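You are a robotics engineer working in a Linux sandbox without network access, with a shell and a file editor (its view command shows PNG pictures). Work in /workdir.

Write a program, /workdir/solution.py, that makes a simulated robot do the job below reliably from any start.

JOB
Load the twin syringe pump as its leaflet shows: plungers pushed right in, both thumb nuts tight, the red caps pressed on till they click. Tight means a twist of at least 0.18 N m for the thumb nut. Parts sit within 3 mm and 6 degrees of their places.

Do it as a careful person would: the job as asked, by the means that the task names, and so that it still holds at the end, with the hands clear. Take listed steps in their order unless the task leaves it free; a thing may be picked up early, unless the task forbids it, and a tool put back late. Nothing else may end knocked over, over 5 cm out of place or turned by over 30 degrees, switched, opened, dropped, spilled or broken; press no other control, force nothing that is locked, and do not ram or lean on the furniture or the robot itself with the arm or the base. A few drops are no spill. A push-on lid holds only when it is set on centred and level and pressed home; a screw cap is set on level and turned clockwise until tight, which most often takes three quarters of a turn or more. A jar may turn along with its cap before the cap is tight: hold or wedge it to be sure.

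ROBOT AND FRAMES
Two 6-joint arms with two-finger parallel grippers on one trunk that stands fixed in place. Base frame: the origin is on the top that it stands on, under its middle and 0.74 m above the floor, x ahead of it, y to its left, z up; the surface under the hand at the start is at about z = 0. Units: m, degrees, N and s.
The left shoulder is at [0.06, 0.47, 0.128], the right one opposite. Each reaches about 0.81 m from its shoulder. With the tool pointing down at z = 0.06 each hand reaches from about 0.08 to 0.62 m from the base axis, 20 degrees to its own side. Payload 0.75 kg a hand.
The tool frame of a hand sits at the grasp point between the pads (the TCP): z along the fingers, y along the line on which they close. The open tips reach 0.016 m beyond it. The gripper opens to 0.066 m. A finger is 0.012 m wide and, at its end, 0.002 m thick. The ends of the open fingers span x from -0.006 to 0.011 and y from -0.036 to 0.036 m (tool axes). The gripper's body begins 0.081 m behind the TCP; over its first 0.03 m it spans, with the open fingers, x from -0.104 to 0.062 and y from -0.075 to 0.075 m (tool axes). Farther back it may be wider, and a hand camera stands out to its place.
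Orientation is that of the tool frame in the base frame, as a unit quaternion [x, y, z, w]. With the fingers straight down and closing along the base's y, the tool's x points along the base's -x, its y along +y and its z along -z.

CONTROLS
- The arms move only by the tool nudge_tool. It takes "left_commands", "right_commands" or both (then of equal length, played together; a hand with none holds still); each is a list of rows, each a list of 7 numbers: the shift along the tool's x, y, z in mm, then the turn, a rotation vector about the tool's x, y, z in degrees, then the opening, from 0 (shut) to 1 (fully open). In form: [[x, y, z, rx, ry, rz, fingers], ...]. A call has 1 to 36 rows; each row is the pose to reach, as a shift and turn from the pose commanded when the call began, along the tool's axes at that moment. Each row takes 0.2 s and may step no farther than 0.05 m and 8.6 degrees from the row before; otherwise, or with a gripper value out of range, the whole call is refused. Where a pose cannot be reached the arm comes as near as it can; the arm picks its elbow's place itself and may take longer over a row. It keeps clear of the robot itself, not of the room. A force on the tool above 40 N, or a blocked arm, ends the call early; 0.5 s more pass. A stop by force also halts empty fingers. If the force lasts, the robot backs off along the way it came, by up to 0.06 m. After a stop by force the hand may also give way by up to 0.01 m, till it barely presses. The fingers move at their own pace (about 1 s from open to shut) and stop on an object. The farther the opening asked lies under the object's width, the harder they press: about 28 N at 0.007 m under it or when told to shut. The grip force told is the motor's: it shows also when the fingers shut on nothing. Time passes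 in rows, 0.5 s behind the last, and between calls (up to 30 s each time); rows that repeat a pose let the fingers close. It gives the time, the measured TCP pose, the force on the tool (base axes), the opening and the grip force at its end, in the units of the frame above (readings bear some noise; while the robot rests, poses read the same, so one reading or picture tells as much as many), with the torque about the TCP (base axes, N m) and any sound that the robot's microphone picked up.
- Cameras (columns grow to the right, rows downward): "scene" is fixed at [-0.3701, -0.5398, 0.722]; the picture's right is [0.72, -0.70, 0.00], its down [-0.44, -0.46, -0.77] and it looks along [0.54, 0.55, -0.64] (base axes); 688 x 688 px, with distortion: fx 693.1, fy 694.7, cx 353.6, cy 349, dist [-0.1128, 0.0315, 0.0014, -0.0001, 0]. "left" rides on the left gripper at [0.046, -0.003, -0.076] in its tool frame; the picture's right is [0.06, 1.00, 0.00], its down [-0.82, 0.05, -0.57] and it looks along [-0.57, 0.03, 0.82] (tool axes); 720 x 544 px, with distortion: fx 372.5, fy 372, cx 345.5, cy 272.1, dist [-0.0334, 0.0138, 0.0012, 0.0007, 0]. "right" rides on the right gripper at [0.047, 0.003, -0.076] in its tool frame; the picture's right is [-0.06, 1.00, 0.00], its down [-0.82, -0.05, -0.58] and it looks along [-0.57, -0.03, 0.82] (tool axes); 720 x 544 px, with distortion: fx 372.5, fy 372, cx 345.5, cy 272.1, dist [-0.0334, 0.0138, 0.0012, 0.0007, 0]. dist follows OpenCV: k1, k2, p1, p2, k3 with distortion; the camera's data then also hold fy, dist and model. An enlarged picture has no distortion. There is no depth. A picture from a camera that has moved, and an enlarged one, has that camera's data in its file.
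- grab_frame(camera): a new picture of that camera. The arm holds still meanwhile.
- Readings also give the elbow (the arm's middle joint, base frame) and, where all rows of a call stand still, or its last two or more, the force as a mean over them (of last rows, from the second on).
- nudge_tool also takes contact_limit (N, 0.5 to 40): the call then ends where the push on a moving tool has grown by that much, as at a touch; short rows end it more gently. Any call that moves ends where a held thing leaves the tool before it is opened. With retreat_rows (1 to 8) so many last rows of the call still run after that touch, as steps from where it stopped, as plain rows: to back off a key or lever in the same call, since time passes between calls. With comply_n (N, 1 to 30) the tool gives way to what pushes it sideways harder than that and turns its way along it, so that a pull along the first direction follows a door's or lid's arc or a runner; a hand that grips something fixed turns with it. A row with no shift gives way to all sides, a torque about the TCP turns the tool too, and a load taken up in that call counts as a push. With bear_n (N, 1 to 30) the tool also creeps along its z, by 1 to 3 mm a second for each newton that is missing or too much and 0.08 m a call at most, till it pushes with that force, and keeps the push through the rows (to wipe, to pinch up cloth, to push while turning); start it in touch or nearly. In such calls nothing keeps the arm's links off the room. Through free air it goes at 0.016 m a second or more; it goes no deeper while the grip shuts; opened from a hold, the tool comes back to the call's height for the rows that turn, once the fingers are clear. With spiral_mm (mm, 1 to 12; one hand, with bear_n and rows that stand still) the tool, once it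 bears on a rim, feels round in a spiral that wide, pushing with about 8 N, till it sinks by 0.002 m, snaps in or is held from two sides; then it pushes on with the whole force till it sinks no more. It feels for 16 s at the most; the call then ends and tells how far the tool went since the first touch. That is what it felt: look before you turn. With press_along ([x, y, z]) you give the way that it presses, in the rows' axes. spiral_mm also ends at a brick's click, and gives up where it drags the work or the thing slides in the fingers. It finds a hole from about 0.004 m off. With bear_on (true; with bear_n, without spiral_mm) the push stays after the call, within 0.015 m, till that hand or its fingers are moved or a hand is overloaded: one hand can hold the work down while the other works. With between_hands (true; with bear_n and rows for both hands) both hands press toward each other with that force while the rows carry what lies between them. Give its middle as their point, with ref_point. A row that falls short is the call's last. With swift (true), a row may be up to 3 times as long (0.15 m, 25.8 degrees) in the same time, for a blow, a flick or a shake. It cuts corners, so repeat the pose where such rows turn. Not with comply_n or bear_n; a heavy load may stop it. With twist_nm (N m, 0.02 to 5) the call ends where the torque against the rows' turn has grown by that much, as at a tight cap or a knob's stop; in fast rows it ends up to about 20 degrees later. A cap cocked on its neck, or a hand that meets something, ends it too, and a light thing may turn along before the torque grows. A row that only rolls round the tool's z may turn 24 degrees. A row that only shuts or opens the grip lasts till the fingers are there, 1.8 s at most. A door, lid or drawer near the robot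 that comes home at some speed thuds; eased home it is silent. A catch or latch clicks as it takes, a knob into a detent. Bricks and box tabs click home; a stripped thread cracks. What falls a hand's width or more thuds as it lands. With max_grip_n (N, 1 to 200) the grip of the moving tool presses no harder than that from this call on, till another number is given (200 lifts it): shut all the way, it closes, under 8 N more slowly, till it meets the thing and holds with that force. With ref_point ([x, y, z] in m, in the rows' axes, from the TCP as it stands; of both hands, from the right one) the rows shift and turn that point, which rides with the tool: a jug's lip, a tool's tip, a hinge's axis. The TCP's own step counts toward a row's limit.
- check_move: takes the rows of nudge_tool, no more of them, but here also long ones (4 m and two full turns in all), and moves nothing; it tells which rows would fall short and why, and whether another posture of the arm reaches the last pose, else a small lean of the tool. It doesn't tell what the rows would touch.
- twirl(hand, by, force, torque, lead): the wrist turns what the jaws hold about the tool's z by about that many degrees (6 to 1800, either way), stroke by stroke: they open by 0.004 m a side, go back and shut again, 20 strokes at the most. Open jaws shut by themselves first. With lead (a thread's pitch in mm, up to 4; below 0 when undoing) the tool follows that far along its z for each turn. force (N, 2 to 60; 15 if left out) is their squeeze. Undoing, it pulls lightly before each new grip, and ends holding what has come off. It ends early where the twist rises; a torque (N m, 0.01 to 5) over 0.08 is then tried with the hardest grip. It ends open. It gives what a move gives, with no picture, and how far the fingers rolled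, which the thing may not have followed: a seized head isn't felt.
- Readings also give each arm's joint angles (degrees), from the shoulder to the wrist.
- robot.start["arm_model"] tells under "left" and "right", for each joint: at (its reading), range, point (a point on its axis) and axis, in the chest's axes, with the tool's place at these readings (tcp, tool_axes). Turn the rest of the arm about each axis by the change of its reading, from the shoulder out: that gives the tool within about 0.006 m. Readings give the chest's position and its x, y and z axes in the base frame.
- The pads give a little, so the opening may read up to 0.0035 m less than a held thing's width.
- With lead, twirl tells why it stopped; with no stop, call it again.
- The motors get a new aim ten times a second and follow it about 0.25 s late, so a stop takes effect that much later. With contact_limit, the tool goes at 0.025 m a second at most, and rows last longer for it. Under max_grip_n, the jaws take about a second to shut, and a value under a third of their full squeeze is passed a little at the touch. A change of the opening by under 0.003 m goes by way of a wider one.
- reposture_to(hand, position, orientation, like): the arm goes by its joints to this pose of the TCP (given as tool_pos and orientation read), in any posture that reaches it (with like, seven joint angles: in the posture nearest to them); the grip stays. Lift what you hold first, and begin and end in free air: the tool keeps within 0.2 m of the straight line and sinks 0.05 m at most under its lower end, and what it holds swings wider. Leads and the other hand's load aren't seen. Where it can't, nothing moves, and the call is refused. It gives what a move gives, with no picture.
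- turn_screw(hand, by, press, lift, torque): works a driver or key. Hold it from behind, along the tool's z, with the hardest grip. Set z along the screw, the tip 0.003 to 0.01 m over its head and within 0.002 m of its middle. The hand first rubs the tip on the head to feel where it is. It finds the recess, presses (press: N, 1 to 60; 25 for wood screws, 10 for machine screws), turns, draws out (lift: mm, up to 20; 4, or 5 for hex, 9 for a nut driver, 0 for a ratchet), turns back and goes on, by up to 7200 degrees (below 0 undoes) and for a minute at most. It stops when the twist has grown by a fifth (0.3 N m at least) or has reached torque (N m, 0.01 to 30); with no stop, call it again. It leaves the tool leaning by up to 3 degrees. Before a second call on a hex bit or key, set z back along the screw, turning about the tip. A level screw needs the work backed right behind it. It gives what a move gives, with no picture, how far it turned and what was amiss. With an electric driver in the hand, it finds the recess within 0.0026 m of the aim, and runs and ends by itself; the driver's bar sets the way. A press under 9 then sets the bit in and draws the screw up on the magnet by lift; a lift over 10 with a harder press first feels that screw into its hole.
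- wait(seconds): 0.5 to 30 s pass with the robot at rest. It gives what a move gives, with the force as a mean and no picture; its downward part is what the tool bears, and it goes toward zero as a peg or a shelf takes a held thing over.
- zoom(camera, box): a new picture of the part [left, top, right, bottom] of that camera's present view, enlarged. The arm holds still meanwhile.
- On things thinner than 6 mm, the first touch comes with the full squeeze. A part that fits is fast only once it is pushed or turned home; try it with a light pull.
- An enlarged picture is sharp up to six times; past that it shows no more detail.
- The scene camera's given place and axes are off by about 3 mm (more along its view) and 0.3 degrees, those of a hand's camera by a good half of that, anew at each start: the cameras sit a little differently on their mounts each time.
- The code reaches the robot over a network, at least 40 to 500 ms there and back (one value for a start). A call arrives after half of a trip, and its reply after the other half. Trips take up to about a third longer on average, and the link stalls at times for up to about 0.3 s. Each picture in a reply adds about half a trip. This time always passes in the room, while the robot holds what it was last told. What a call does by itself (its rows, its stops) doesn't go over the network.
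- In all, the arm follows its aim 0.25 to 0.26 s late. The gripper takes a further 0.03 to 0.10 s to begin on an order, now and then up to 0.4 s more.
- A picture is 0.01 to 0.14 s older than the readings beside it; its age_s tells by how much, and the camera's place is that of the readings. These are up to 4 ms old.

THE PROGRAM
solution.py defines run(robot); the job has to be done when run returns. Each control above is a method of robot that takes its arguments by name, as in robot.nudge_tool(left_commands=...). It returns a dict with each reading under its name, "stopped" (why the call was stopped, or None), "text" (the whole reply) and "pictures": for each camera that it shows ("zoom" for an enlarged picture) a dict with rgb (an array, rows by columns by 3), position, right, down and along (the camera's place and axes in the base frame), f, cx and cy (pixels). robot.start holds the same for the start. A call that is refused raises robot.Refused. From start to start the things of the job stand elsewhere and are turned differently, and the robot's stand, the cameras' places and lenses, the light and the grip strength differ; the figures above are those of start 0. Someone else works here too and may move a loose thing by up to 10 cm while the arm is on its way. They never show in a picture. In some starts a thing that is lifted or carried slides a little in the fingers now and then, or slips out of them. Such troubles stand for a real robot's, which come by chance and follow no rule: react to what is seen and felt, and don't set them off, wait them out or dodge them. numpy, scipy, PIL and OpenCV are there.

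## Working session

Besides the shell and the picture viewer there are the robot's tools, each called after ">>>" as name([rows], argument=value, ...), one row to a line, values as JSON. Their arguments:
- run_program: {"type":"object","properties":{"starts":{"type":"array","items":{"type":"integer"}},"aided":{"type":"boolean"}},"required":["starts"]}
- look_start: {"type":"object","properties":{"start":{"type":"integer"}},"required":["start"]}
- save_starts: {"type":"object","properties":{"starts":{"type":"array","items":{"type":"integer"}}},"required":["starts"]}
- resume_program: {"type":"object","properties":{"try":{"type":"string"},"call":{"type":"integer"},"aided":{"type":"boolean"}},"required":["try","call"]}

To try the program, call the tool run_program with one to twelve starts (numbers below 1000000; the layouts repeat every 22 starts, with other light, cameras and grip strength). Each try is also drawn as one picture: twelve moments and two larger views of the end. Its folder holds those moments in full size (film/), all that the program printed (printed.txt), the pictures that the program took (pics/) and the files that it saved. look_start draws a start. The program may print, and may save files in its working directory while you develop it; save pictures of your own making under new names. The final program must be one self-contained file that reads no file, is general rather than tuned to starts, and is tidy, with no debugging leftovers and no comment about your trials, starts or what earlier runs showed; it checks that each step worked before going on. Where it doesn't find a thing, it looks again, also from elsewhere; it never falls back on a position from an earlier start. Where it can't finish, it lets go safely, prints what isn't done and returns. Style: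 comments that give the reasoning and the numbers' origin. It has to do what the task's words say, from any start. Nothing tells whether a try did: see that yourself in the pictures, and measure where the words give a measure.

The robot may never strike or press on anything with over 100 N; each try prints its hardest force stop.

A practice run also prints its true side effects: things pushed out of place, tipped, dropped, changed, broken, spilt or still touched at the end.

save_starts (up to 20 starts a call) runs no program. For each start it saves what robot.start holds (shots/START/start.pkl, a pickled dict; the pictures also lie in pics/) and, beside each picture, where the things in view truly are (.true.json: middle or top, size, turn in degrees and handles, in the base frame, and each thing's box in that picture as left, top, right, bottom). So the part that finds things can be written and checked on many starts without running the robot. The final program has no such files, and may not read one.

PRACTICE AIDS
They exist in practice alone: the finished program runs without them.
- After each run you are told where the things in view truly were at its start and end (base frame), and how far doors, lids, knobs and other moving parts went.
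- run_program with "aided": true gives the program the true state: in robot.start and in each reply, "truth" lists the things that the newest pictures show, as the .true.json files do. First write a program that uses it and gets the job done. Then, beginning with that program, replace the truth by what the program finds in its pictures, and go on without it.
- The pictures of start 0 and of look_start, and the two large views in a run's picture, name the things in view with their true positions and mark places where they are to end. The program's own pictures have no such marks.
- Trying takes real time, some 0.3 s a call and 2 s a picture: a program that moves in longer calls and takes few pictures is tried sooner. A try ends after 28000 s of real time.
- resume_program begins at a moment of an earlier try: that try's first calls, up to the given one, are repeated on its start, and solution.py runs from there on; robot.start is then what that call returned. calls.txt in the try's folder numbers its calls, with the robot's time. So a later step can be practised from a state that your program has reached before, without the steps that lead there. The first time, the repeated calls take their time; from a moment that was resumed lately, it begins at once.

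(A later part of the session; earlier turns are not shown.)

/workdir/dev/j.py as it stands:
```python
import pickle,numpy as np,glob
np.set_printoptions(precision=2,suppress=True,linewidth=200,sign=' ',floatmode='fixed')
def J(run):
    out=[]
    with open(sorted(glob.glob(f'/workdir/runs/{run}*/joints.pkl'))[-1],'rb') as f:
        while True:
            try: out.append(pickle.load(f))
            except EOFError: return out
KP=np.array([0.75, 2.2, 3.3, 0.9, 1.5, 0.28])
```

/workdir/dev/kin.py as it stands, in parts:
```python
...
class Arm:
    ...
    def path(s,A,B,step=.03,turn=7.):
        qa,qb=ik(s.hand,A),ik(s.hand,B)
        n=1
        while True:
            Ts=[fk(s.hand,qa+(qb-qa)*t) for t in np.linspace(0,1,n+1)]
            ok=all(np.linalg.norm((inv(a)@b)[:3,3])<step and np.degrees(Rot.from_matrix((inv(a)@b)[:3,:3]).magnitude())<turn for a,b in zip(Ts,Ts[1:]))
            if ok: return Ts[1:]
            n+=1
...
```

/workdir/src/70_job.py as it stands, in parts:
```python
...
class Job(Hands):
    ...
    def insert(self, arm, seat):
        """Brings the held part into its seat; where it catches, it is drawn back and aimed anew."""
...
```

```bash
cd /workdir; sed -n '/CHECKPOINT seat 6/,/TROUBLE/p' runs/033_start2/log.txt | grep -v guess | cut -c1-170 | head -120
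```

```text
[637] CHECKPOINT seat 6 yoke
[637] plan yoke take [inf 0.4] give [0.3 0.9] direct 1.554432718025266 1 6
[641] look right pump 0.90/3 board 0.65/328 yoke 0.94/153 | board 0.65/332 yoke 0.94/153 cam [ 0.5 -0.3  1.3  0.1  0.3  0.1] 0.4s
[643] look right board 0.54/202 yoke 0.92/176 cam [ 0.2  0.3 -0.1  0.2  0.1  0. ] 0.5s
[648] look right board 0.48/118 yoke 0.90/203 | yoke 0.90/202 cam [ 0.1 -0.1  0.1  0.   0.   0. ] 0.9s
[651] look right pump 0.87/5 board 0.72/193 yoke 0.88/173 | board 0.72/191 yoke 0.88/173 cam [-0.1 -0.3 -0.8  0.   0.  -0. ] 0.4s
[651] held [ 4.9 -7.6 32.6] 0.0435 33.1
[653] look right pump 0.87/95 board 0.73/245 yoke 0.90/133 cam [ 1.1  0.1 -1.4 -0.2 -0.3  0.1] 0.2s
[653] align [-0.8 -4.1 -3.4] [ 0.2 -0.5  0.7]
[656] look right pump 0.79/140 board 0.70/221 yoke 0.92/117 cam [ 0.7  0.3 -0.4  0.  -0.1 -0. ] 0.3s
[656] align [-1.   0.3 -0. ] [-0.2 -3.  -0.2]
[659] look right pump 0.75/128 board 0.70/193 yoke 0.89/123 cam [ 0.4  0.  -0.1  0.1 -0.   0. ] 0.2s
[659] align [-1.1  0.2  0.5] [ 0.3  0.4 -0.2]
[667] look right pump 0.78/127 board 0.71/201 yoke 0.90/124 cam [-0.   0.   0.1 -0.  -0.  -0. ] 0.3s
[667] align [-1.   2.6 -0.2] [ 0.1  0.1 -0. ]
[673] look right pump 0.80/128 board 0.70/193 yoke 0.90/122 cam [ 0.1  0.2 -0.2  0.  -0.   0. ] 0.3s
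[673] align [-0.5  0.9 -0.1] [-0.5  0.2  0.1]
[676] look right pump 0.79/138 board 0.70/192 yoke 0.87/126 cam [-0. -0.  0. -0.  0. -0.] 0.3s
[676] align [-0.6  0.2 -0.3] [-0.6  0.1 -0. ]
[677]    push left 55.7 borne 6.2 [-0.6  2.1  0. ] [-0.4 -0.1  0.3] F [ 2.5 14.   2.5]
[678]    push left 54.7 borne 7.1 [-0.5  2.2  0. ] [-0.4 -0.2  0.4] F [ 3.6 17.   3.1]
[680] look right pump 0.79/141 board 0.71/190 yoke 0.90/115 cam [ 0.1 -0.2 -0.2 -0.  -0.   0. ] 0.3s
[680]   == pushed left 54.7 short 51.1 aside 0.9
[683] look right pump 0.77/139 board 0.73/229 yoke 0.89/122 cam [-0.3  0.1 -0.2 -0.1  0.   0. ] 0.2s
[683] align [-0.6  2.5  0.5] [-0.1 -0.4 -0. ]
[685] look right pump 0.79/135 board 0.73/217 yoke 0.86/122 cam [ 0.3 -0.1 -0.3 -0.  -0.1 -0. ] 0.2s
[685] align [ 0.8  2.1 -0.4] [0.2 0.  0.3]
[688] look right pump 0.78/132 board 0.71/192 yoke 0.89/123 cam [ 0.5 -0.3  0.4  0.  -0.   0. ] 0.3s
[688] align [-0.1  0.8  0. ] [ 0.2 -0.   0.3]
[689]    push left 53.4 borne 7.7 [0.9 1.7 0. ] [-0.2 -0.5  0.2] F [ 2.9 17.7  0.5]
[691] look right pump 0.81/133 board 0.70/195 yoke 0.90/116 cam [ 0.1  0.3 -0.3 -0.   0.   0. ] 0.3s
[691]   == pushed left 53.4 short 56.0 aside 2.1
[693] look right pump 0.81/164 board 0.73/226 yoke 0.91/116 cam [-0.2 -0.  -0.3 -0.1  0.   0. ] 0.3s
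[693] align [-1.7 -2.2 -1.8] [-0.7 -0.6  0.9]
[695] look right pump 0.78/142 board 0.71/203 yoke 0.89/124 cam [ 0.4  0.1 -0.2 -0.  -0.  -0. ] 0.2s
[695] align [0.6 1.1 0.5] [ 0.1 -0.1  0. ]
[698] look right pump 0.77/135 board 0.71/192 yoke 0.90/123 cam [ 0.2 -0.   0.1  0.  -0.   0. ] 0.3s
[698] align [-0.2  0.3  0. ] [ 0.1 -0.2 -0.1]
[699]    push left 50.9 borne 4.2 [-0.5  1.2  0. ] [ 0.1 -0.1  0.1] F [ 3.2 20.2  2.6]
[700]    push left 47.2 borne 1.0 [-0.6  0.1 -0. ] [ 0.3 -0.1  0. ] F [ 4.1 23.3  2.4]
[701]    push left 46.3 borne 4.0 [-0.5  0.6  0. ] [ 0.2 -0.1  0.1] F [ 3.5 19.7  2.3]
[702]    push left 46.2 borne 7.0 [-0.4  0.6  0. ] [ 0.2 -0.1  0.1] F [ 0.8  1.7 -2.8]
[703]    push left 44.8 borne 5.2 [-0.2  1.2  0. ] [-0.1 -0.2  0.1] F [ 3.2 18.1  2.3]
[704]    push left 44.2 borne 6.0 [0.  1.7 0. ] [-0.2 -0.2  0.1] F [ 3.4 18.3  1.8]
[705]    push left 42.5 borne 6.2 [0.1 1.1 0. ] [ 0.1 -0.2  0.2] F [ 2.9 17.6  2.3]
[706]    push left 41.8 borne 4.6 [0.2 1.4 0. ] [-0.2 -0.2  0.1] F [ 2.  18.   2.1]
[707]    push left 39.6 borne 4.7 [0.2 0.8 0. ] [ 0.1 -0.2  0.2] F [ 0.7  4.5 -1.8]
[708]    push left 39.9 borne 7.5 [0.3 0.8 0. ] [ 0.1 -0.2  0.2] F [ 0.1  3.1 -1.8]
[710] look right pump 0.80/139 board 0.70/187 yoke 0.89/124 cam [-0.2  0.1 -0.2  0.   0.1  0. ] 0.2s
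[710]   == pushed left 39.9 short 40.0 aside 0.6
[711]    push left 44.0 borne 7.6 [0.  1.1 0. ] [-0.1 -0.3  0.2] F [3.2 9.3 2.7]
[713] look right pump 0.80/142 board 0.70/186 yoke 0.89/124 cam [ 0.1 -0.1 -0.1  0.  -0.   0. ] 0.2s
[713]   == pushed left 44.0 short 40.5 aside 1.1
[715] look right pump 0.84/155 board 0.73/226 yoke 0.90/116 cam [ 0.4  0.1 -0.3 -0.1 -0.   0.1] 0.3s
[715] align [ 0.5 -2.7 -1. ] [ 0.1 -0.3  0.1]
[717] look right pump 0.79/137 board 0.72/210 yoke 0.90/119 cam [ 0.4  0.2  0.   0.  -0.1 -0. ] 0.3s
[717] align [ 1.4 -0.5  0.4] [ 0.1 -0.2 -0.4]
[725] look right pump 0.79/110 board 0.71/193 yoke 0.90/124 cam [ 0.1  0.  -0.2  0.1 -0.  -0. ] 0.2s
[725] align [0.4 2.9 1. ] [ 0.6  0.4 -0.2]
[729] look right pump 0.76/135 board 0.71/194 yoke 0.89/123 cam [ 0.4 -0.1 -0.1 -0.   0.   0.1] 0.2s
[729] align [-0.7  0.7  0.1] [0.3 0.  0.3]
[734] look right pump 0.79/130 board 0.70/193 yoke 0.89/123 cam [-0.1  0.   0.2  0.  -0.1 -0. ] 0.2s
[734] align [-1.3  0.9  0.3] [ 0.5 -0.3 -0.1]
[742] look right pump 0.78/136 board 0.71/193 yoke 0.90/123 cam [ 0.1  0.2 -0.  -0.   0.   0. ] 0.2s
[742] align [-0.3  0.4 -0.3] [ 0.3 -0.1 -0.2]
[743]    push left 56.3 borne 6.8 [-0.   2.6  0. ] [-0.6 -0.2  0.2] F [2.  7.8 1.3]
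[744]    push left 48.6 borne -0.8 [0.1 2.3 0. ] [-0.2 -0.2  0.1] F [ 3.7 21.4  1.9]
[745]    push left 47.0 borne 0.5 [-0.   2.7  0. ] [-0.3 -0.2  0.1] F [ 3.  15.3 -0.1]
[746]    push left 45.1 borne 1.9 [0.2 3.6 0. ] [-0.6 -0.2  0. ] F [ 3.5 18.5  1.9]
[747]    push left 39.4 borne -1.6 [0.  1.9 0. ] [-0.1 -0.2 -0. ] F [ 4.  21.6  1.7]
[748]    push left 36.6 borne -3.0 [0.  1.3 0. ] [-0.1 -0.2  0.1] F [ 2.5 22.   1.9]
[749]    push left 36.7 borne -0.0 [0.4 2.8 0. ] [-0.6 -0.2  0. ] F [ 4.2 16.9  2.1]
[750]    push left 33.5 borne 0.7 [0.4 2.6 0. ] [-0.4 -0.2  0. ] F [ 1.8 18.2  1.5]
[751]    push left 29.0 borne -0.2 [0.4 1.9 0. ] [-0.2 -0.2  0.3] F [ 3.  19.3  1.2]
[752]    push left 25.9 borne -1.7 [0.1 2.  0. ] [-0.3 -0.2  0.3] F [ 2.7 19.3  0.6]
[753]    push left 22.3 borne -2.1 [0.4 1.5 0. ] [-0.2 -0.2  0.3] F [ 2.9 19.8  0.2]
[754]    push left 20.6 borne -0.8 [0.2 1.9 0. ] [-0.3 -0.2  0.3] F [ 3.6 18.3  1. ]
[755]    push left 19.6 borne -0.4 [0.5 2.  0. ] [-0.5 -0.2  0.2] F [ 2.6 14.   1.1]
[756]    push left 15.4 borne -1.6 [0.4 2.3 0. ] [-0.5 -0.2  0.2] F [ 3.1 16.5  1.5]
[757]    push left 11.5 borne -2.2 [0.1 1.3 0. ] [-0.3 -0.2  0.3] F [ 3.4 16.5  0.6]
[758]    push left 10.5 borne -0.4 [0.4 2.1 0. ] [-0.5 -0.2  0.3] F [ 3.1 15.   0.3]
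[759]    push left 10.3 borne 3.6 [0.5 2.1 0. ] [-0.5 -0.3  0.3] F [ 2.9 12.5  2.2]
[760]    push left 7.6 borne 2.1 [0.3 2.4 0. ] [-0.7 -0.3  0.2] F [ 0.7  3.3 -0.6]
[761]    push left 5.8 borne 2.1 [0.3 2.  0. ] [-0.6 -0.3  0.3] F [ 2.2 12.3  1.5]
[762]    push left 5.0 borne 3.7 [0.3 2.2 0. ] [-0.8 -0.3  0.3] F [ 2.7 16.4  4.7]
[763]    push left 5.0 borne 4.8 [0.3 2.2 0. ] [-0.9 -0.3  0.4] F [ 1.8 14.4  6.5]
[764]    push left 5.0 borne 4.3 [0.4 2.3 0. ] [-1.1 -0.3  0.4] F [ 2.3 13.6  7.5]
[765]    push left 5.0 borne 4.7 [0.4 2.1 0. ] [-1.2 -0.3  0.4] F [1.1 8.4 7.1]
[766]    push left 5.1 borne 6.0 [0.4 2.2 0. ] [-1.3 -0.4  0.4] F [ 1.3 12.7  8.9]
[767]    push left 5.1 borne 7.3 [0.4 2.2 0. ] [-1.3 -0.4  0.4] F [1.4 9.1 9. ]
[769] look right pump 0.73/142 board 0.61/119 yoke 0.89/116 cam [-0.4 -0.1 -1.2  0.   0.3  0.2] 0.3s
[769]   == pushed left 5.1 short 2.0 aside 1.0
[770]    push left 5.2 borne 2.3 [-0.4  1.7  0. ] [-0.4 -0.1  0.3] F [ -2.1 -16.1   0. ]
[771]    push left 5.2 borne 5.8 [-0.4  1.8  0. ] [-0.4 -0.1  0.3] F [0.1 0.7 7.7]
[772]    push left 5.2 borne 7.4 [-0.3  1.8  0. ] [-0.4 -0.1  0.3] F [ 0.8  2.4 10.3]
[774] look right pump 0.73/140 board 0.65/127 yoke 0.89/116 cam [-0.2  0.1 -0.2 -0.1  0.   0. ] 0.3s
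[774]   == pushed left 5.2 short 1.5 aside 1.3
[775] TROUBLE the yoke does not go into its place
```

```bash
cd /workdir; cat > /tmp/t.py <<'E'
import sys; sys.path.insert(0,'dev')
from j import *
for r in J('033_start2'):
    if 651<=r['call']<=712 or 742<=r['call']<=772:
        print(r['call'],len(r['aims']),'daim',r['aims'][-1][:3]-r['aim0'][:3],'dq',r['q'][:3]-r['q0'][:3],'lag',r['aims'][-1]-r['q'],'tau',r['tau'][:3], r['q'][:3].round(0) if r['call']%10==0 else '')
E
python /tmp/t.py
```

```text
652 26 daim [ 48.97  39.68 -82.74] dq [ 48.68  41.16 -87.20] lag [ 0.19 -2.49  4.07  0.56 -2.24  0.32] tau [ 1.28 -2.47 -3.76] 
654 4 daim [-0.77 -6.47 16.11] dq [-0.08 -5.84 17.39] lag [-0.36 -2.75  2.16  0.60 -1.23  0.52] tau [-1.23  0.86  4.62] 
655 1 daim [-0.12  1.90 -2.81] dq [-0.02  0.01 -1.48] lag [-0.46 -0.86  0.84  0.64 -0.74 -0.21] tau [ 0.43 -2.94 -4.97] 
657 1 daim [-1.14  0.70  1.17] dq [-1.26  1.21 -0.29] lag [-0.21 -1.35  2.27  0.69 -1.25 -0.12] tau [-0.91  1.14  1.38] 
658 5 daim [ 0.29 -0.85 -0.80] dq [-0.01 -0.11  0.22] lag [ 0.10 -2.10  1.25  0.56 -0.70  0.10] tau [-0.08  0.74  3.99] 
660 5 daim [ 0.15 -0.34 -0.08] dq [ 0.24  0.24 -0.46] lag [ 0.15 -2.50  1.33  0.74 -1.09  0.61] tau [-0.03 -2.10 -0.63] [ 80.00  42.00  41.00]
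661 5 daim [-0.01 -0.06 -0.29] dq [-0.03 -0.03 -1.07] lag [ 0.17 -2.53  2.11  0.31 -1.13  0.51] tau [ 0.33  0.39  3.53] 
662 1 daim [ 0.35 -0.60  1.79] dq [ 0.43 -0.35  1.66] lag [ 0.10 -2.78  2.24  0.40 -1.16  0.07] tau [-0.70  0.97  4.66] 
663 1 daim [-0.56 -0.25  0.13] dq [-0.02 -0.04  0.08] lag [-0.44 -2.99  2.29  0.55 -1.46  0.10] tau [-0.50 -1.54  0.79] 
664 1 daim [-0.37 -0.21  0.05] dq [-0.34 -0.51  0.42] lag [-0.47 -2.68  1.91  0.52 -0.82  0.15] tau [-0.62  0.59  4.52] 
665 5 daim [-0.01  0.41  0.08] dq [-0.09 -0.03  0.18] lag [-0.40 -2.25  1.82  0.31 -1.06  0.44] tau [-0.55  0.64  3.22] 
666 5 daim [ 0.08  0.09  0.00] dq [-0.01 -0.17  0.12] lag [-0.30 -1.99  1.70  0.59 -1.47  0.40] tau [ 0.35 -2.81 -3.65] 
668 5 daim [ 0.21  0.25  0.11] dq [ 0.10  0.18  0.21] lag [-0.05 -1.79  1.36  0.75 -0.79  0.36] tau [-0.77  0.53  2.62] 
669 5 daim [ 0.14 -0.35 -0.16] dq [ 0.03 -0.07  0.20] lag [ 0.06 -2.07  1.01  0.60 -0.87  0.20] tau [-0.10 -3.04 -2.56] 
670 5 daim [ 0.05 -0.24 -0.07] dq [ 0.01  0.08 -0.56] lag [ 0.09 -2.39  1.50  0.52 -1.21  0.08] tau [-0.21 -1.62 -0.01] [ 80.00  41.00  43.00]
671 5 daim [ 0.02  0.09  0.04] dq [ 0.00 -0.03  0.34] lag [ 0.11 -2.27  1.20  0.47 -0.51  0.01] tau [-0.64  0.30  4.23] 
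672 5 daim [ 0.04 -0.08 -0.05] dq [ 0.00 -0.26  0.09] lag [ 0.14 -2.09  1.06  0.42 -0.53  0.06] tau [-0.07 -0.66  1.85] 
674 5 daim [ 0.08  0.18  0.11] dq [ 0.13  0.18 -0.44] lag [ 0.22 -1.79  1.00  0.40 -1.02  0.12] tau [ 0.34 -2.80 -3.08] 
675 5 daim [-0.05  0.36  0.09] dq [ 0.02  0.00 -0.05] lag [ 0.15 -1.43  1.15  0.44 -1.03  0.23] tau [ 0.41 -2.57 -4.05] 
677 4 daim [-0.00 -0.89  0.88] dq [ 0.13  0.12 -0.26] lag [ 0.14 -2.28  2.00  0.38 -1.28  0.38] tau [-0.44  0.93  3.01] 
678 4 daim [-0.00 -0.03  0.23] dq [ 0.03 -0.01  0.22] lag [ 0.10 -2.29  2.01  0.58 -1.27  0.26] tau [-0.21  1.16  3.68] 
679 3 daim [ 0.22  0.93 -1.42] dq [ 0.01  0.04 -0.14] lag [ 0.31 -1.40  0.73  0.21 -0.97  0.52] tau [ 0.47 -3.14 -3.87] 
681 7 daim [ 0.00  2.68 -9.64] dq [  0.19   3.42 -12.24] lag [ 0.25 -1.90  2.89  0.13 -1.89  0.40] tau [ 0.82 -3.26 -4.87] 
682 2 daim [-0.41 -2.64  5.40] dq [-0.01 -2.34  7.06] lag [-0.16 -2.21  1.24  0.36 -0.59  0.22] tau [-0.92  0.97  4.44] 
684 1 daim [-0.04  0.91  1.50] dq [ 0.09  0.12  1.00] lag [-0.18 -1.24  1.38  0.41 -0.82  0.56] tau [-0.27  1.30  2.67] 
686 2 daim [-0.03  0.04  2.48] dq [ 0.13  0.02  2.36] lag [-0.22 -1.11  1.19  0.51 -0.60  0.11] tau [-0.60  0.99  2.21] 
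687 5 daim [-0.01 -0.73 -0.26] dq [-0.02  0.08 -0.46] lag [-0.21 -1.91  1.39  0.19 -1.07 -0.01] tau [ 0.02 -2.63 -2.84] 
689 4 daim [-0.00 -1.03  0.91] dq [ 0.12  0.20 -0.26] lag [-0.20 -2.96  2.27  0.52 -1.41  0.51] tau [-0.70 -0.07  3.12] 
690 3 daim [ 0.53  1.00 -1.42] dq [-0.01 -0.06 -1.08] lag [ 0.34 -1.90  1.92  0.11 -1.45  0.15] tau [ 0.38 -1.75 -1.66] [ 80.00  42.00  41.00]
692 6 daim [ 0.00  2.58 -8.52] dq [ 0.17  2.93 -9.89] lag [ 0.26 -1.83  2.53  0.19 -1.81  0.06] tau [ 0.71 -2.05 -3.36] 
694 4 daim [-0.33 -2.85  7.35] dq [ 0.13 -1.92  7.89] lag [-0.08 -2.31  1.12  0.46 -0.68 -0.11] tau [-0.62  1.52  4.91] 
696 1 daim [-0.11  0.00  1.23] dq [ 0.12  0.13  0.50] lag [-0.22 -2.26  1.51  0.70 -0.98 -0.25] tau [-0.59  0.91  3.95] 
697 5 daim [-0.05  1.21  0.08] dq [-0.04  0.01  0.41] lag [-0.22 -1.06  1.18  0.40 -0.58 -0.26] tau [-0.24  1.61  2.12] 
699 4 daim [-0.00 -1.19  0.92] dq [ 0.11  0.35 -0.05] lag [-0.22 -2.38  1.72  0.42 -0.95  0.42] tau [-0.85  0.90  4.03] 
700 4 daim [-0.00 -0.06  0.43] dq [ 0.01 -0.20  1.09] lag [-0.22 -2.24  1.06  0.52 -0.69  0.38] tau [-0.71  0.82  4.62] [ 80.00  42.00  44.00]
701 4 daim [-0.00 -0.09  0.74] dq [-0.01 -0.02  0.21] lag [-0.21 -2.31  1.59  0.46 -1.01  0.42] tau [-0.61  0.86  4.00] 
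702 4 daim [-0.00 -0.05  0.43] dq [-0.01  0.00  0.01] lag [-0.20 -2.37  2.01  0.50 -1.40  0.49] tau [ 0.09 -1.44 -0.42] 
703 4 daim [-0.00 -0.02  0.14] dq [ 0.03 -0.15  0.54] lag [-0.23 -2.23  1.62  0.62 -0.93  0.43] tau [-0.58  0.89  3.74] 
704 4 daim [-0.00 -0.03  0.31] dq [-0.02 -0.00  0.12] lag [-0.21 -2.26  1.81  0.57 -0.95  0.45] tau [-0.50  0.62  3.64] 
705 4 daim [-0.00 -0.02  0.23] dq [-0.01  0.07  0.21] lag [-0.20 -2.35  1.82  0.62 -1.11  0.35] tau [-0.67  0.92  3.67] 
706 4 daim [-0.00 -0.02  0.21] dq [-0.02 -0.21  0.50] lag [-0.18 -2.16  1.53  0.59 -0.79  0.45] tau [-1.21  0.82  3.68] 
707 4 daim [-0.00 -0.03  0.35] dq [ 0.00  0.06  0.33] lag [-0.19 -2.25  1.56  0.60 -0.94  0.33] tau [-0.29 -0.98  0.30] 
708 4 daim [-0.00 -0.03  0.34] dq [-0.01  0.01 -0.08] lag [-0.18 -2.29  1.98  0.61 -1.32  0.38] tau [-0.40 -1.12 -0.12] 
709 3 daim [ 0.50  1.05 -1.47] dq [ 0.02 -0.01 -0.72] lag [ 0.30 -1.22  1.23  0.43 -1.08  0.12] tau [ 0.82 -2.31 -4.35] 
711 4 daim [-0.02 -0.67  1.05] dq [ 0.13  0.19 -0.33] lag [ 0.26 -1.97  2.45  0.61 -1.69  0.31] tau [ 0.53  1.22  2.37] 
712 3 daim [ 0.15  0.85 -1.39] dq [ 0.09  0.07 -0.21] lag [ 0.32 -1.18  1.27  0.29 -1.14  0.20] tau [ 0.67 -2.47 -4.99] 
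743 4 daim [ 0.00 -0.39  0.80] dq [ 0.09  0.10 -0.32] lag [-0.06 -2.07  2.26  0.26 -1.57  0.40] tau [-0.02  0.35  1.52] 
744 4 daim [ 0.00 -0.03  0.18] dq [ 0.01  0.10  1.30] lag [-0.07 -2.19  1.13  0.40 -0.70  0.40] tau [-0.61  0.56  4.10] 
745 4 daim [ 0.00 -0.10  0.77] dq [ 0.01 -0.09  0.47] lag [-0.08 -2.21  1.42  0.29 -0.83  0.38] tau [-0.29 -0.33  2.57] 
746 4 daim [ 0.00 -0.09  0.74] dq [-0.02 -0.05  0.46] lag [-0.06 -2.25  1.71  0.26 -0.84  0.53] tau [-0.39  0.67  3.68] 
747 4 daim [ 0.00 -0.07  0.63] dq [ 0.02 -0.11  1.29] lag [-0.08 -2.20  1.04  0.35 -0.68  0.46] tau [-0.56  0.69  4.34] 
748 4 daim [ 0.00 -0.07  0.69] dq [-0.01 -0.24  0.98] lag [-0.06 -2.03  0.75  0.33 -0.56  0.33] tau [-1.43  0.80  4.45] 
749 4 daim [ 0.00 -0.05  0.67] dq [-0.05 -0.11  0.16] lag [-0.02 -1.97  1.26  0.25 -0.66  0.52] tau [ 0.12  0.95  3.68] 
750 4 daim [ 0.00 -0.04  0.65] dq [ 0.00  0.06  0.51] lag [-0.02 -2.07  1.40  0.27 -0.81  0.52] tau [-1.36  0.65  3.68] [ 80.00  41.00  47.00]
751 4 daim [ 0.00 -0.03  0.63] dq [ 0.00  0.04  0.79] lag [-0.03 -2.14  1.24  0.32 -0.83  0.27] tau [-0.85  0.60  3.94] 
752 4 daim [ 0.00 -0.02  0.61] dq [ 0.02 -0.15  0.87] lag [-0.05 -2.01  0.98  0.30 -0.60  0.21] tau [-0.92  0.34  3.84] 
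753 4 daim [ 0.00 -0.01  0.59] dq [-0.03  0.02  0.66] lag [-0.02 -2.04  0.92  0.32 -0.61  0.23] tau [-0.89  0.19  3.88] 
754 4 daim [ 0.00 -0.00  0.58] dq [ 0.02 -0.04  0.39] lag [-0.04 -2.00  1.10  0.30 -0.72  0.22] tau [-0.37  0.64  3.88] 
755 4 daim [ 0.00  0.01  0.56] dq [-0.03 -0.23  0.61] lag [-0.00 -1.77  1.05  0.26 -0.67  0.38] tau [-0.41  0.60  3.01] 
756 4 daim [ 0.00  0.02  0.54] dq [ 0.01  0.08  0.65] lag [-0.02 -1.83  0.95  0.27 -0.50  0.33] tau [-0.44  0.93  3.72] 
757 4 daim [ 0.00  0.02  0.53] dq [ 0.02  0.04  0.67] lag [-0.04 -1.85  0.80  0.31 -0.58  0.19] tau [-0.31  0.57  3.58] 
758 4 daim [ 0.00  0.03  0.51] dq [-0.02 -0.03  0.25] lag [-0.01 -1.78  1.06  0.27 -0.68  0.23] tau [-0.28  0.36  3.16] 
759 4 daim [ 0.00  0.04  0.50] dq [ 0.03 -0.01  0.07] lag [-0.04 -1.73  1.49  0.38 -1.15  0.24] tau [-0.04  1.29  3.17] 
760 4 daim [ 0.00  0.03  0.32] dq [ 0.03 -0.04  0.59] lag [-0.07 -1.66  1.23  0.42 -0.86  0.31] tau [-0.09 -0.37  0.40] [ 80.00  41.00  52.00]
761 4 daim [ 0.00  0.05  0.41] dq [-0.02 -0.07  0.47] lag [-0.06 -1.55  1.17  0.40 -0.91  0.21] tau [-0.42  0.97  2.96] 
762 4 daim [ 0.00  0.05  0.40] dq [ 0.01 -0.05  0.22] lag [-0.06 -1.45  1.35  0.38 -1.07  0.22] tau [-0.59  2.64  4.63] 
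763 4 daim [ 0.00  0.04  0.29] dq [-0.01 -0.14  0.25] lag [-0.05 -1.27  1.39  0.38 -1.18  0.25] tau [-0.88  3.51  4.68] 
764 4 daim [ 0.00  0.03  0.22] dq [-0.03 -0.24  0.44] lag [-0.03 -1.00  1.17  0.36 -1.01  0.28] tau [-0.52  3.99  4.80] 
765 4 daim [ 0.00  0.04  0.25] dq [-0.01 -0.16  0.29] lag [-0.02 -0.79  1.13  0.34 -1.05  0.29] tau [-0.53  3.61  3.52] 
766 4 daim [ 0.00  0.04  0.22] dq [ 0.03 -0.13  0.22] lag [-0.05 -0.63  1.13  0.44 -1.09  0.26] tau [-0.98  4.64  4.95] 
767 4 daim [ 0.00  0.03  0.15] dq [ 0.00  0.00  0.00] lag [-0.05 -0.60  1.27  0.46 -1.26  0.29] tau [-0.47  4.60  4.21] 
768 3 daim [ 0.31 -0.56 -0.58] dq [ 0.01 -0.00  0.01] lag [ 0.25 -1.15  0.69  0.28 -1.11  0.30] tau [ 0.14  1.33  1.47] 
770 4 daim [ 0.06  1.83 -1.55] dq [ 0.14  1.30 -2.22] lag [ 0.29 -0.52  1.23  0.21 -1.08  0.31] tau [ 0.76 -0.45 -3.47] [ 80.00  41.00  52.00]
771 4 daim [ 0.00  0.05  0.39] dq [ 0.00  0.03 -0.05] lag [ 0.29 -0.50  1.67  0.24 -1.55  0.37] tau [-0.02  3.76  2.02] 
772 4 daim [ 0.00  0.02  0.17] dq [-0.01  0.01 -0.01] lag [ 0.30 -0.49  1.85  0.29 -1.75  0.42] tau [ 0.09  5.07  3.04] 
```

```bash
cd /workdir; cat > /tmp/t.py <<'E'
import os,glob,numpy as np,re
d='runs/033_start2'
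C=[l.split() for l in open(d+'/calls.txt')]
t=np.array([float(c[1]) for c in C]); z=np.array([c[3]=='zoom' for c in C])
fs=sorted(glob.glob(d+'/v/*.pkl')); n=np.array([int(f[-8:-4]) for f in fs]); w=np.array([os.path.getmtime(f) for f in fs])
import sys; sys.path.insert(0,'dev')
from j import J
rows=np.zeros(len(C)+1)
for r in J('033_start2'): rows[r['call']]+=len(r['aims'])
A=[];b=[]
for i in range(len(n)-1):
    s=slice(n[i],n[i+1]); A.append([(~z[s]).sum(),rows[n[i]+1:n[i+1]+1].sum()*.2,z[s].sum()]); b.append(w[i+1]-w[i])
A=np.array(A);b=np.array(b); x=np.linalg.lstsq(A,b,rcond=None)[0]; print(x,A.sum(0),A.sum(0)*x,b.sum())
E
python /tmp/t.py; sed -n '/--- 700 /,/--- 701/p' runs/033_start2/replies.txt; ls runs/033_start2/pics | wc -l; du -sh runs; df -h /workdir | tail -1
```

```text
[ 0.98  1.19  2.08] [ 1277.00  1094.00   212.00] [ 1248.39  1300.86   440.16] 2989.4161252975464
--- 700 nudge_tool {}
time_s: 972.9
left_tool_pos: [0.3243, 0.4725, 0.3359]
left_orientation: [0.009, 1.0, 0.01, -0.007]
left_force: [1.3, 1.6, 0.0]
left_ft_torque: [0.01, -0.01, 0.06]
left_opening: 0.0356
left_finger_force: 0.1
left_joint angles: [0.3, -14.1, 0.0, 84.2, -1.2, 110.7, -1.1]
left_elbow: [0.0441, 0.4714, 0.4365]
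right_tool_pos: [0.1808, 0.0624, 0.1393]
right_orientation: [0.017, 0.998, -0.004, 0.063]
right_force: [4.1, 23.3, 2.4]
right_ft_torque: [-0.11, 0.1, 0.1]
right_opening: 0.0435
right_finger_force: 32.5
right_joint angles: [79.8, 41.7, 0.0, 43.5, -7.2, 94.1, 81.2]
right_elbow: [0.1055, -0.2309, 0.3144]
right joints allow a turn about the tool's z of: [90.0, -250.0]
chest position: [0.0, 0.0001, 0.1282]
chest axes: [[1.0, 0.0, 0.0], [0.0, 1.0, 0.0], [0.0, 0.0, 1.0]]
--- 701 nudge_tool {}
436
849M	runs
/dev/vda        252G  2.3G   79G   3% /
```

```bash
cd /workdir; grep -A1 'stroke' runs/033_start2/log.txt | grep -v '^--' | cut -c1-200; sed -n '/CHECKPOINT seat 2/,/CHECKPOINT seat 3/p' runs/033_start2/log.txt | grep -v 'push left' | cut -c1-150 | tail -22
```

```text
[306] stroke -0.6383846890548545 0.4077486382966236
[323] 0.0966673698304296 [0.0, 0.0, 0.04, -0.01, 0.0, 0.03, 0.02, 0.02, -0.01, -0.01, 0.02]
[329] stroke -1.4201264471240616 0.45165317973604086
[342] 0.1119989336425058 [0.0, 0.0, 0.02, 0.07, 0.06, 0.03, -0.0, -0.02, 0.03, -0.01, -0.02]
[348] stroke -2.230023440543746 0.42298730036046833
[361] 0.11391578355338673 [0.0, 0.0, 0.02, -0.03, 0.03, 0.05, 0.0, 0.03, 0.02, 0.01, -0.04]
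[367] stroke -2.9412170419722075 0.45210611173785953
[383] 0.10861031013770407 [0.0, 0.0, 0.01, -0.0, 0.02, 0.03, 0.03, 0.04, 0.01, 0.01, 0.01]
[389] stroke -3.7692288802932485 0.43785963713589565
[414] 0.10734632341249746 [0.0, 0.0, 0.06, 0.03, -0.0, -0.02, -0.02, -0.0, -0.05, -0.02, -0.02, 0.01, -0.01, 0.01, 0.03, 0.01, -0.01, 0.02, -0.0]
[420] stroke -4.619652065012505 0.43496793177784054
[444] 0.10894869237595567 [0.0, 0.0, 0.05, -0.03, 0.0, -0.04, -0.01, 0.03, -0.0, 0.02, 0.04, 0.0, -0.02, 0.0, 0.02, 0.01, 0.0, 0.02, 0.02]
[450] stroke -5.448996953621965 0.45930058875053
[472] 0.10765049666336789 [0.0, 0.0, 0.01, -0.02, 0.0, 0.02, 0.03, 0.03, -0.02, 0.03, 0.05, -0.02, 0.02, 0.03, 0.03, -0.01, -0.04, -0.04, -0.0]
[478] stroke -6.482528908118284 0.4520231290490689
[487] 0.10755984435204524 [0.0, 0.0, 0.0, 0.06, 0.09, 0.16, 0.19, 0.24, 0.31, 0.33]
[1156] stroke -0.11470132644003042 0.17613132203418738
[1173] 0.09664126105384853 [0.0, 0.0, -0.01, 0.04, 0.04, 0.02, -0.01, -0.01, 0.0, 0.02, 0.04]
[1179] stroke -0.18879655843889123 0.3318833160729021
[1197] 0.10835258648387039 [0.0, 0.0, 0.03, 0.03, 0.01, 0.03, 0.04, -0.01, 0.07, 0.01, 0.06, 0.02]
[1203] stroke -0.7073632465527746 0.383677557785728
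[1215] 0.11379489919126912 [0.0, 0.0, -0.01, 0.0, 0.08, 0.01, 0.02, 0.03, 0.02, 0.04, -0.02]
[1221] stroke -1.5923299556846955 0.42350509800155517
[1236] 0.12079489978836834 [0.0, 0.0, 0.02, 0.02, 0.04, 0.03, 0.03, -0.02, -0.0, -0.01, 0.03]
[1242] stroke -2.268236713674634 0.43778786182294777
[1257] 0.11872588775028647 [0.0, 0.0, 0.0, 0.02, 0.07, -0.01, 0.01, 0.04, 0.01, -0.05, 0.03]
[1263] stroke -3.2123455826838727 0.4209114096046739
[1280] 0.1240662906115238 [0.0, 0.0, -0.03, 0.04, 0.03, 0.01, 0.0, 0.0, -0.01, 0.02, 0.02]
[1286] stroke -3.95417530439584 0.4980327701236284
[1309] 0.1211805253464161 [0.0, 0.0, 0.03, 0.03, 0.0, -0.01, 0.03, 0.01, 0.02, -0.01, 0.03, 0.01, 0.0, 0.02, -0.03, 0.03, 0.0, 0.04, -0.02]
[1315] stroke -4.581330701090244 0.5078348749385718
[1337] 0.12162859328738833 [0.0, 0.0, 0.04, 0.04, 0.01, 0.05, 0.05, 0.05, 0.02, 0.04, 0.0, 0.01, 0.04, -0.01, -0.01, -0.01, -0.0, 0.03, 0.31]
[1343] stroke -5.379022875523464 0.45090549370215377
[1355] 0.12265248385777539 [0.0, 0.0, 0.29, 0.2, 0.28, 0.43, 0.47]
[166] look left pump 0.96/87 board 0.87/18 clamp 0.96/119 cam [ 0.2 -0.6 -0.8  0.2 -0.  -0.2] 0.1s
[166] held [ 1.8  0.  17.5] 0.015 33.3
[168] look left pump 0.82/322 board 0.72/70 clamp 0.95/82 cam [ 0.2 -0.4 -1.4  0.2 -0.3 -0.2] 0.2s
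[168] align [ 2.4  4.1 -3.8] [ 0.7 -0.1 -0.2]
[170] look left pump 0.79/347 board 0.66/19 clamp 0.96/92 cam [ 0.5 -0.3 -0.2 -0.1 -0.1  0. ] 0.3s
[170] align [-1.4 -1.2  0.2] [ 0.3 -0.4  0. ]
[178] look left pump 0.82/335 board 0.86/9 clamp 0.96/91 cam [-0.1  0.  -0.  -0.1 -0.  -0. ] 0.3s
[178] align [ 0.4  1.5 -0.1] [0.3 0.3 0.1]
[181] look left pump 0.78/329 board 0.97/7 clamp 0.96/91 | pump 0.78/330 clamp 0.96/91 cam [-0.1 -0.1  0.1 -0.   0.   0. ] 0.5s
[181] align [-0.8  0.7 -0.2] [0.1 0.  0.1]
[189] look left pump 0.78/325 board 0.61/2 clamp 0.96/91 | pump 0.78/326 clamp 0.96/91 cam [-0.1 -0.1 -0.1  0.   0.  -0. ] 0.5s
[189] align [0.8 0.3 0.1] [0.7 0.2 0. ]
[197] look left pump 0.79/322 board 0.98/4 clamp 0.96/90 | pump 0.79/323 clamp 0.96/90 cam [ 0.1  0.1  0.1 -0.  -0.   0. ] 0.5s
[197] align [0.4 1.1 0.3] [-0.   0.3 -0. ]
[200] look left pump 0.78/327 board 0.97/5 clamp 0.96/91 | pump 0.78/328 clamp 0.96/91 cam [ 0.1 -0.  -0.3  0.  -0.  -0. ] 0.5s
[200] align [-0.2  1.   0.2] [-0.1  0.2 -0. ]
[213] look left pump 0.77/269 board 0.00/0 clamp 0.96/90 | pump 0.77/268 clamp 0.96/90 cam [ 0.  -0.2 -0.   0.  -0.   0. ] 0.5s
[213]   == pushed left 5.6 short 1.1 aside 0.7
[216] look left pump 0.79/373 board 0.69/27 clamp 0.96/97 cam [-0.4  0.6 -0.1  0.1  0.2 -0.2] 0.3s
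[216]   == released clamp bar 2.1271166963795842 0.5776580477821184 []
[216] CPU 18.384132897
[216] CHECKPOINT seat 3 thumb nut
```

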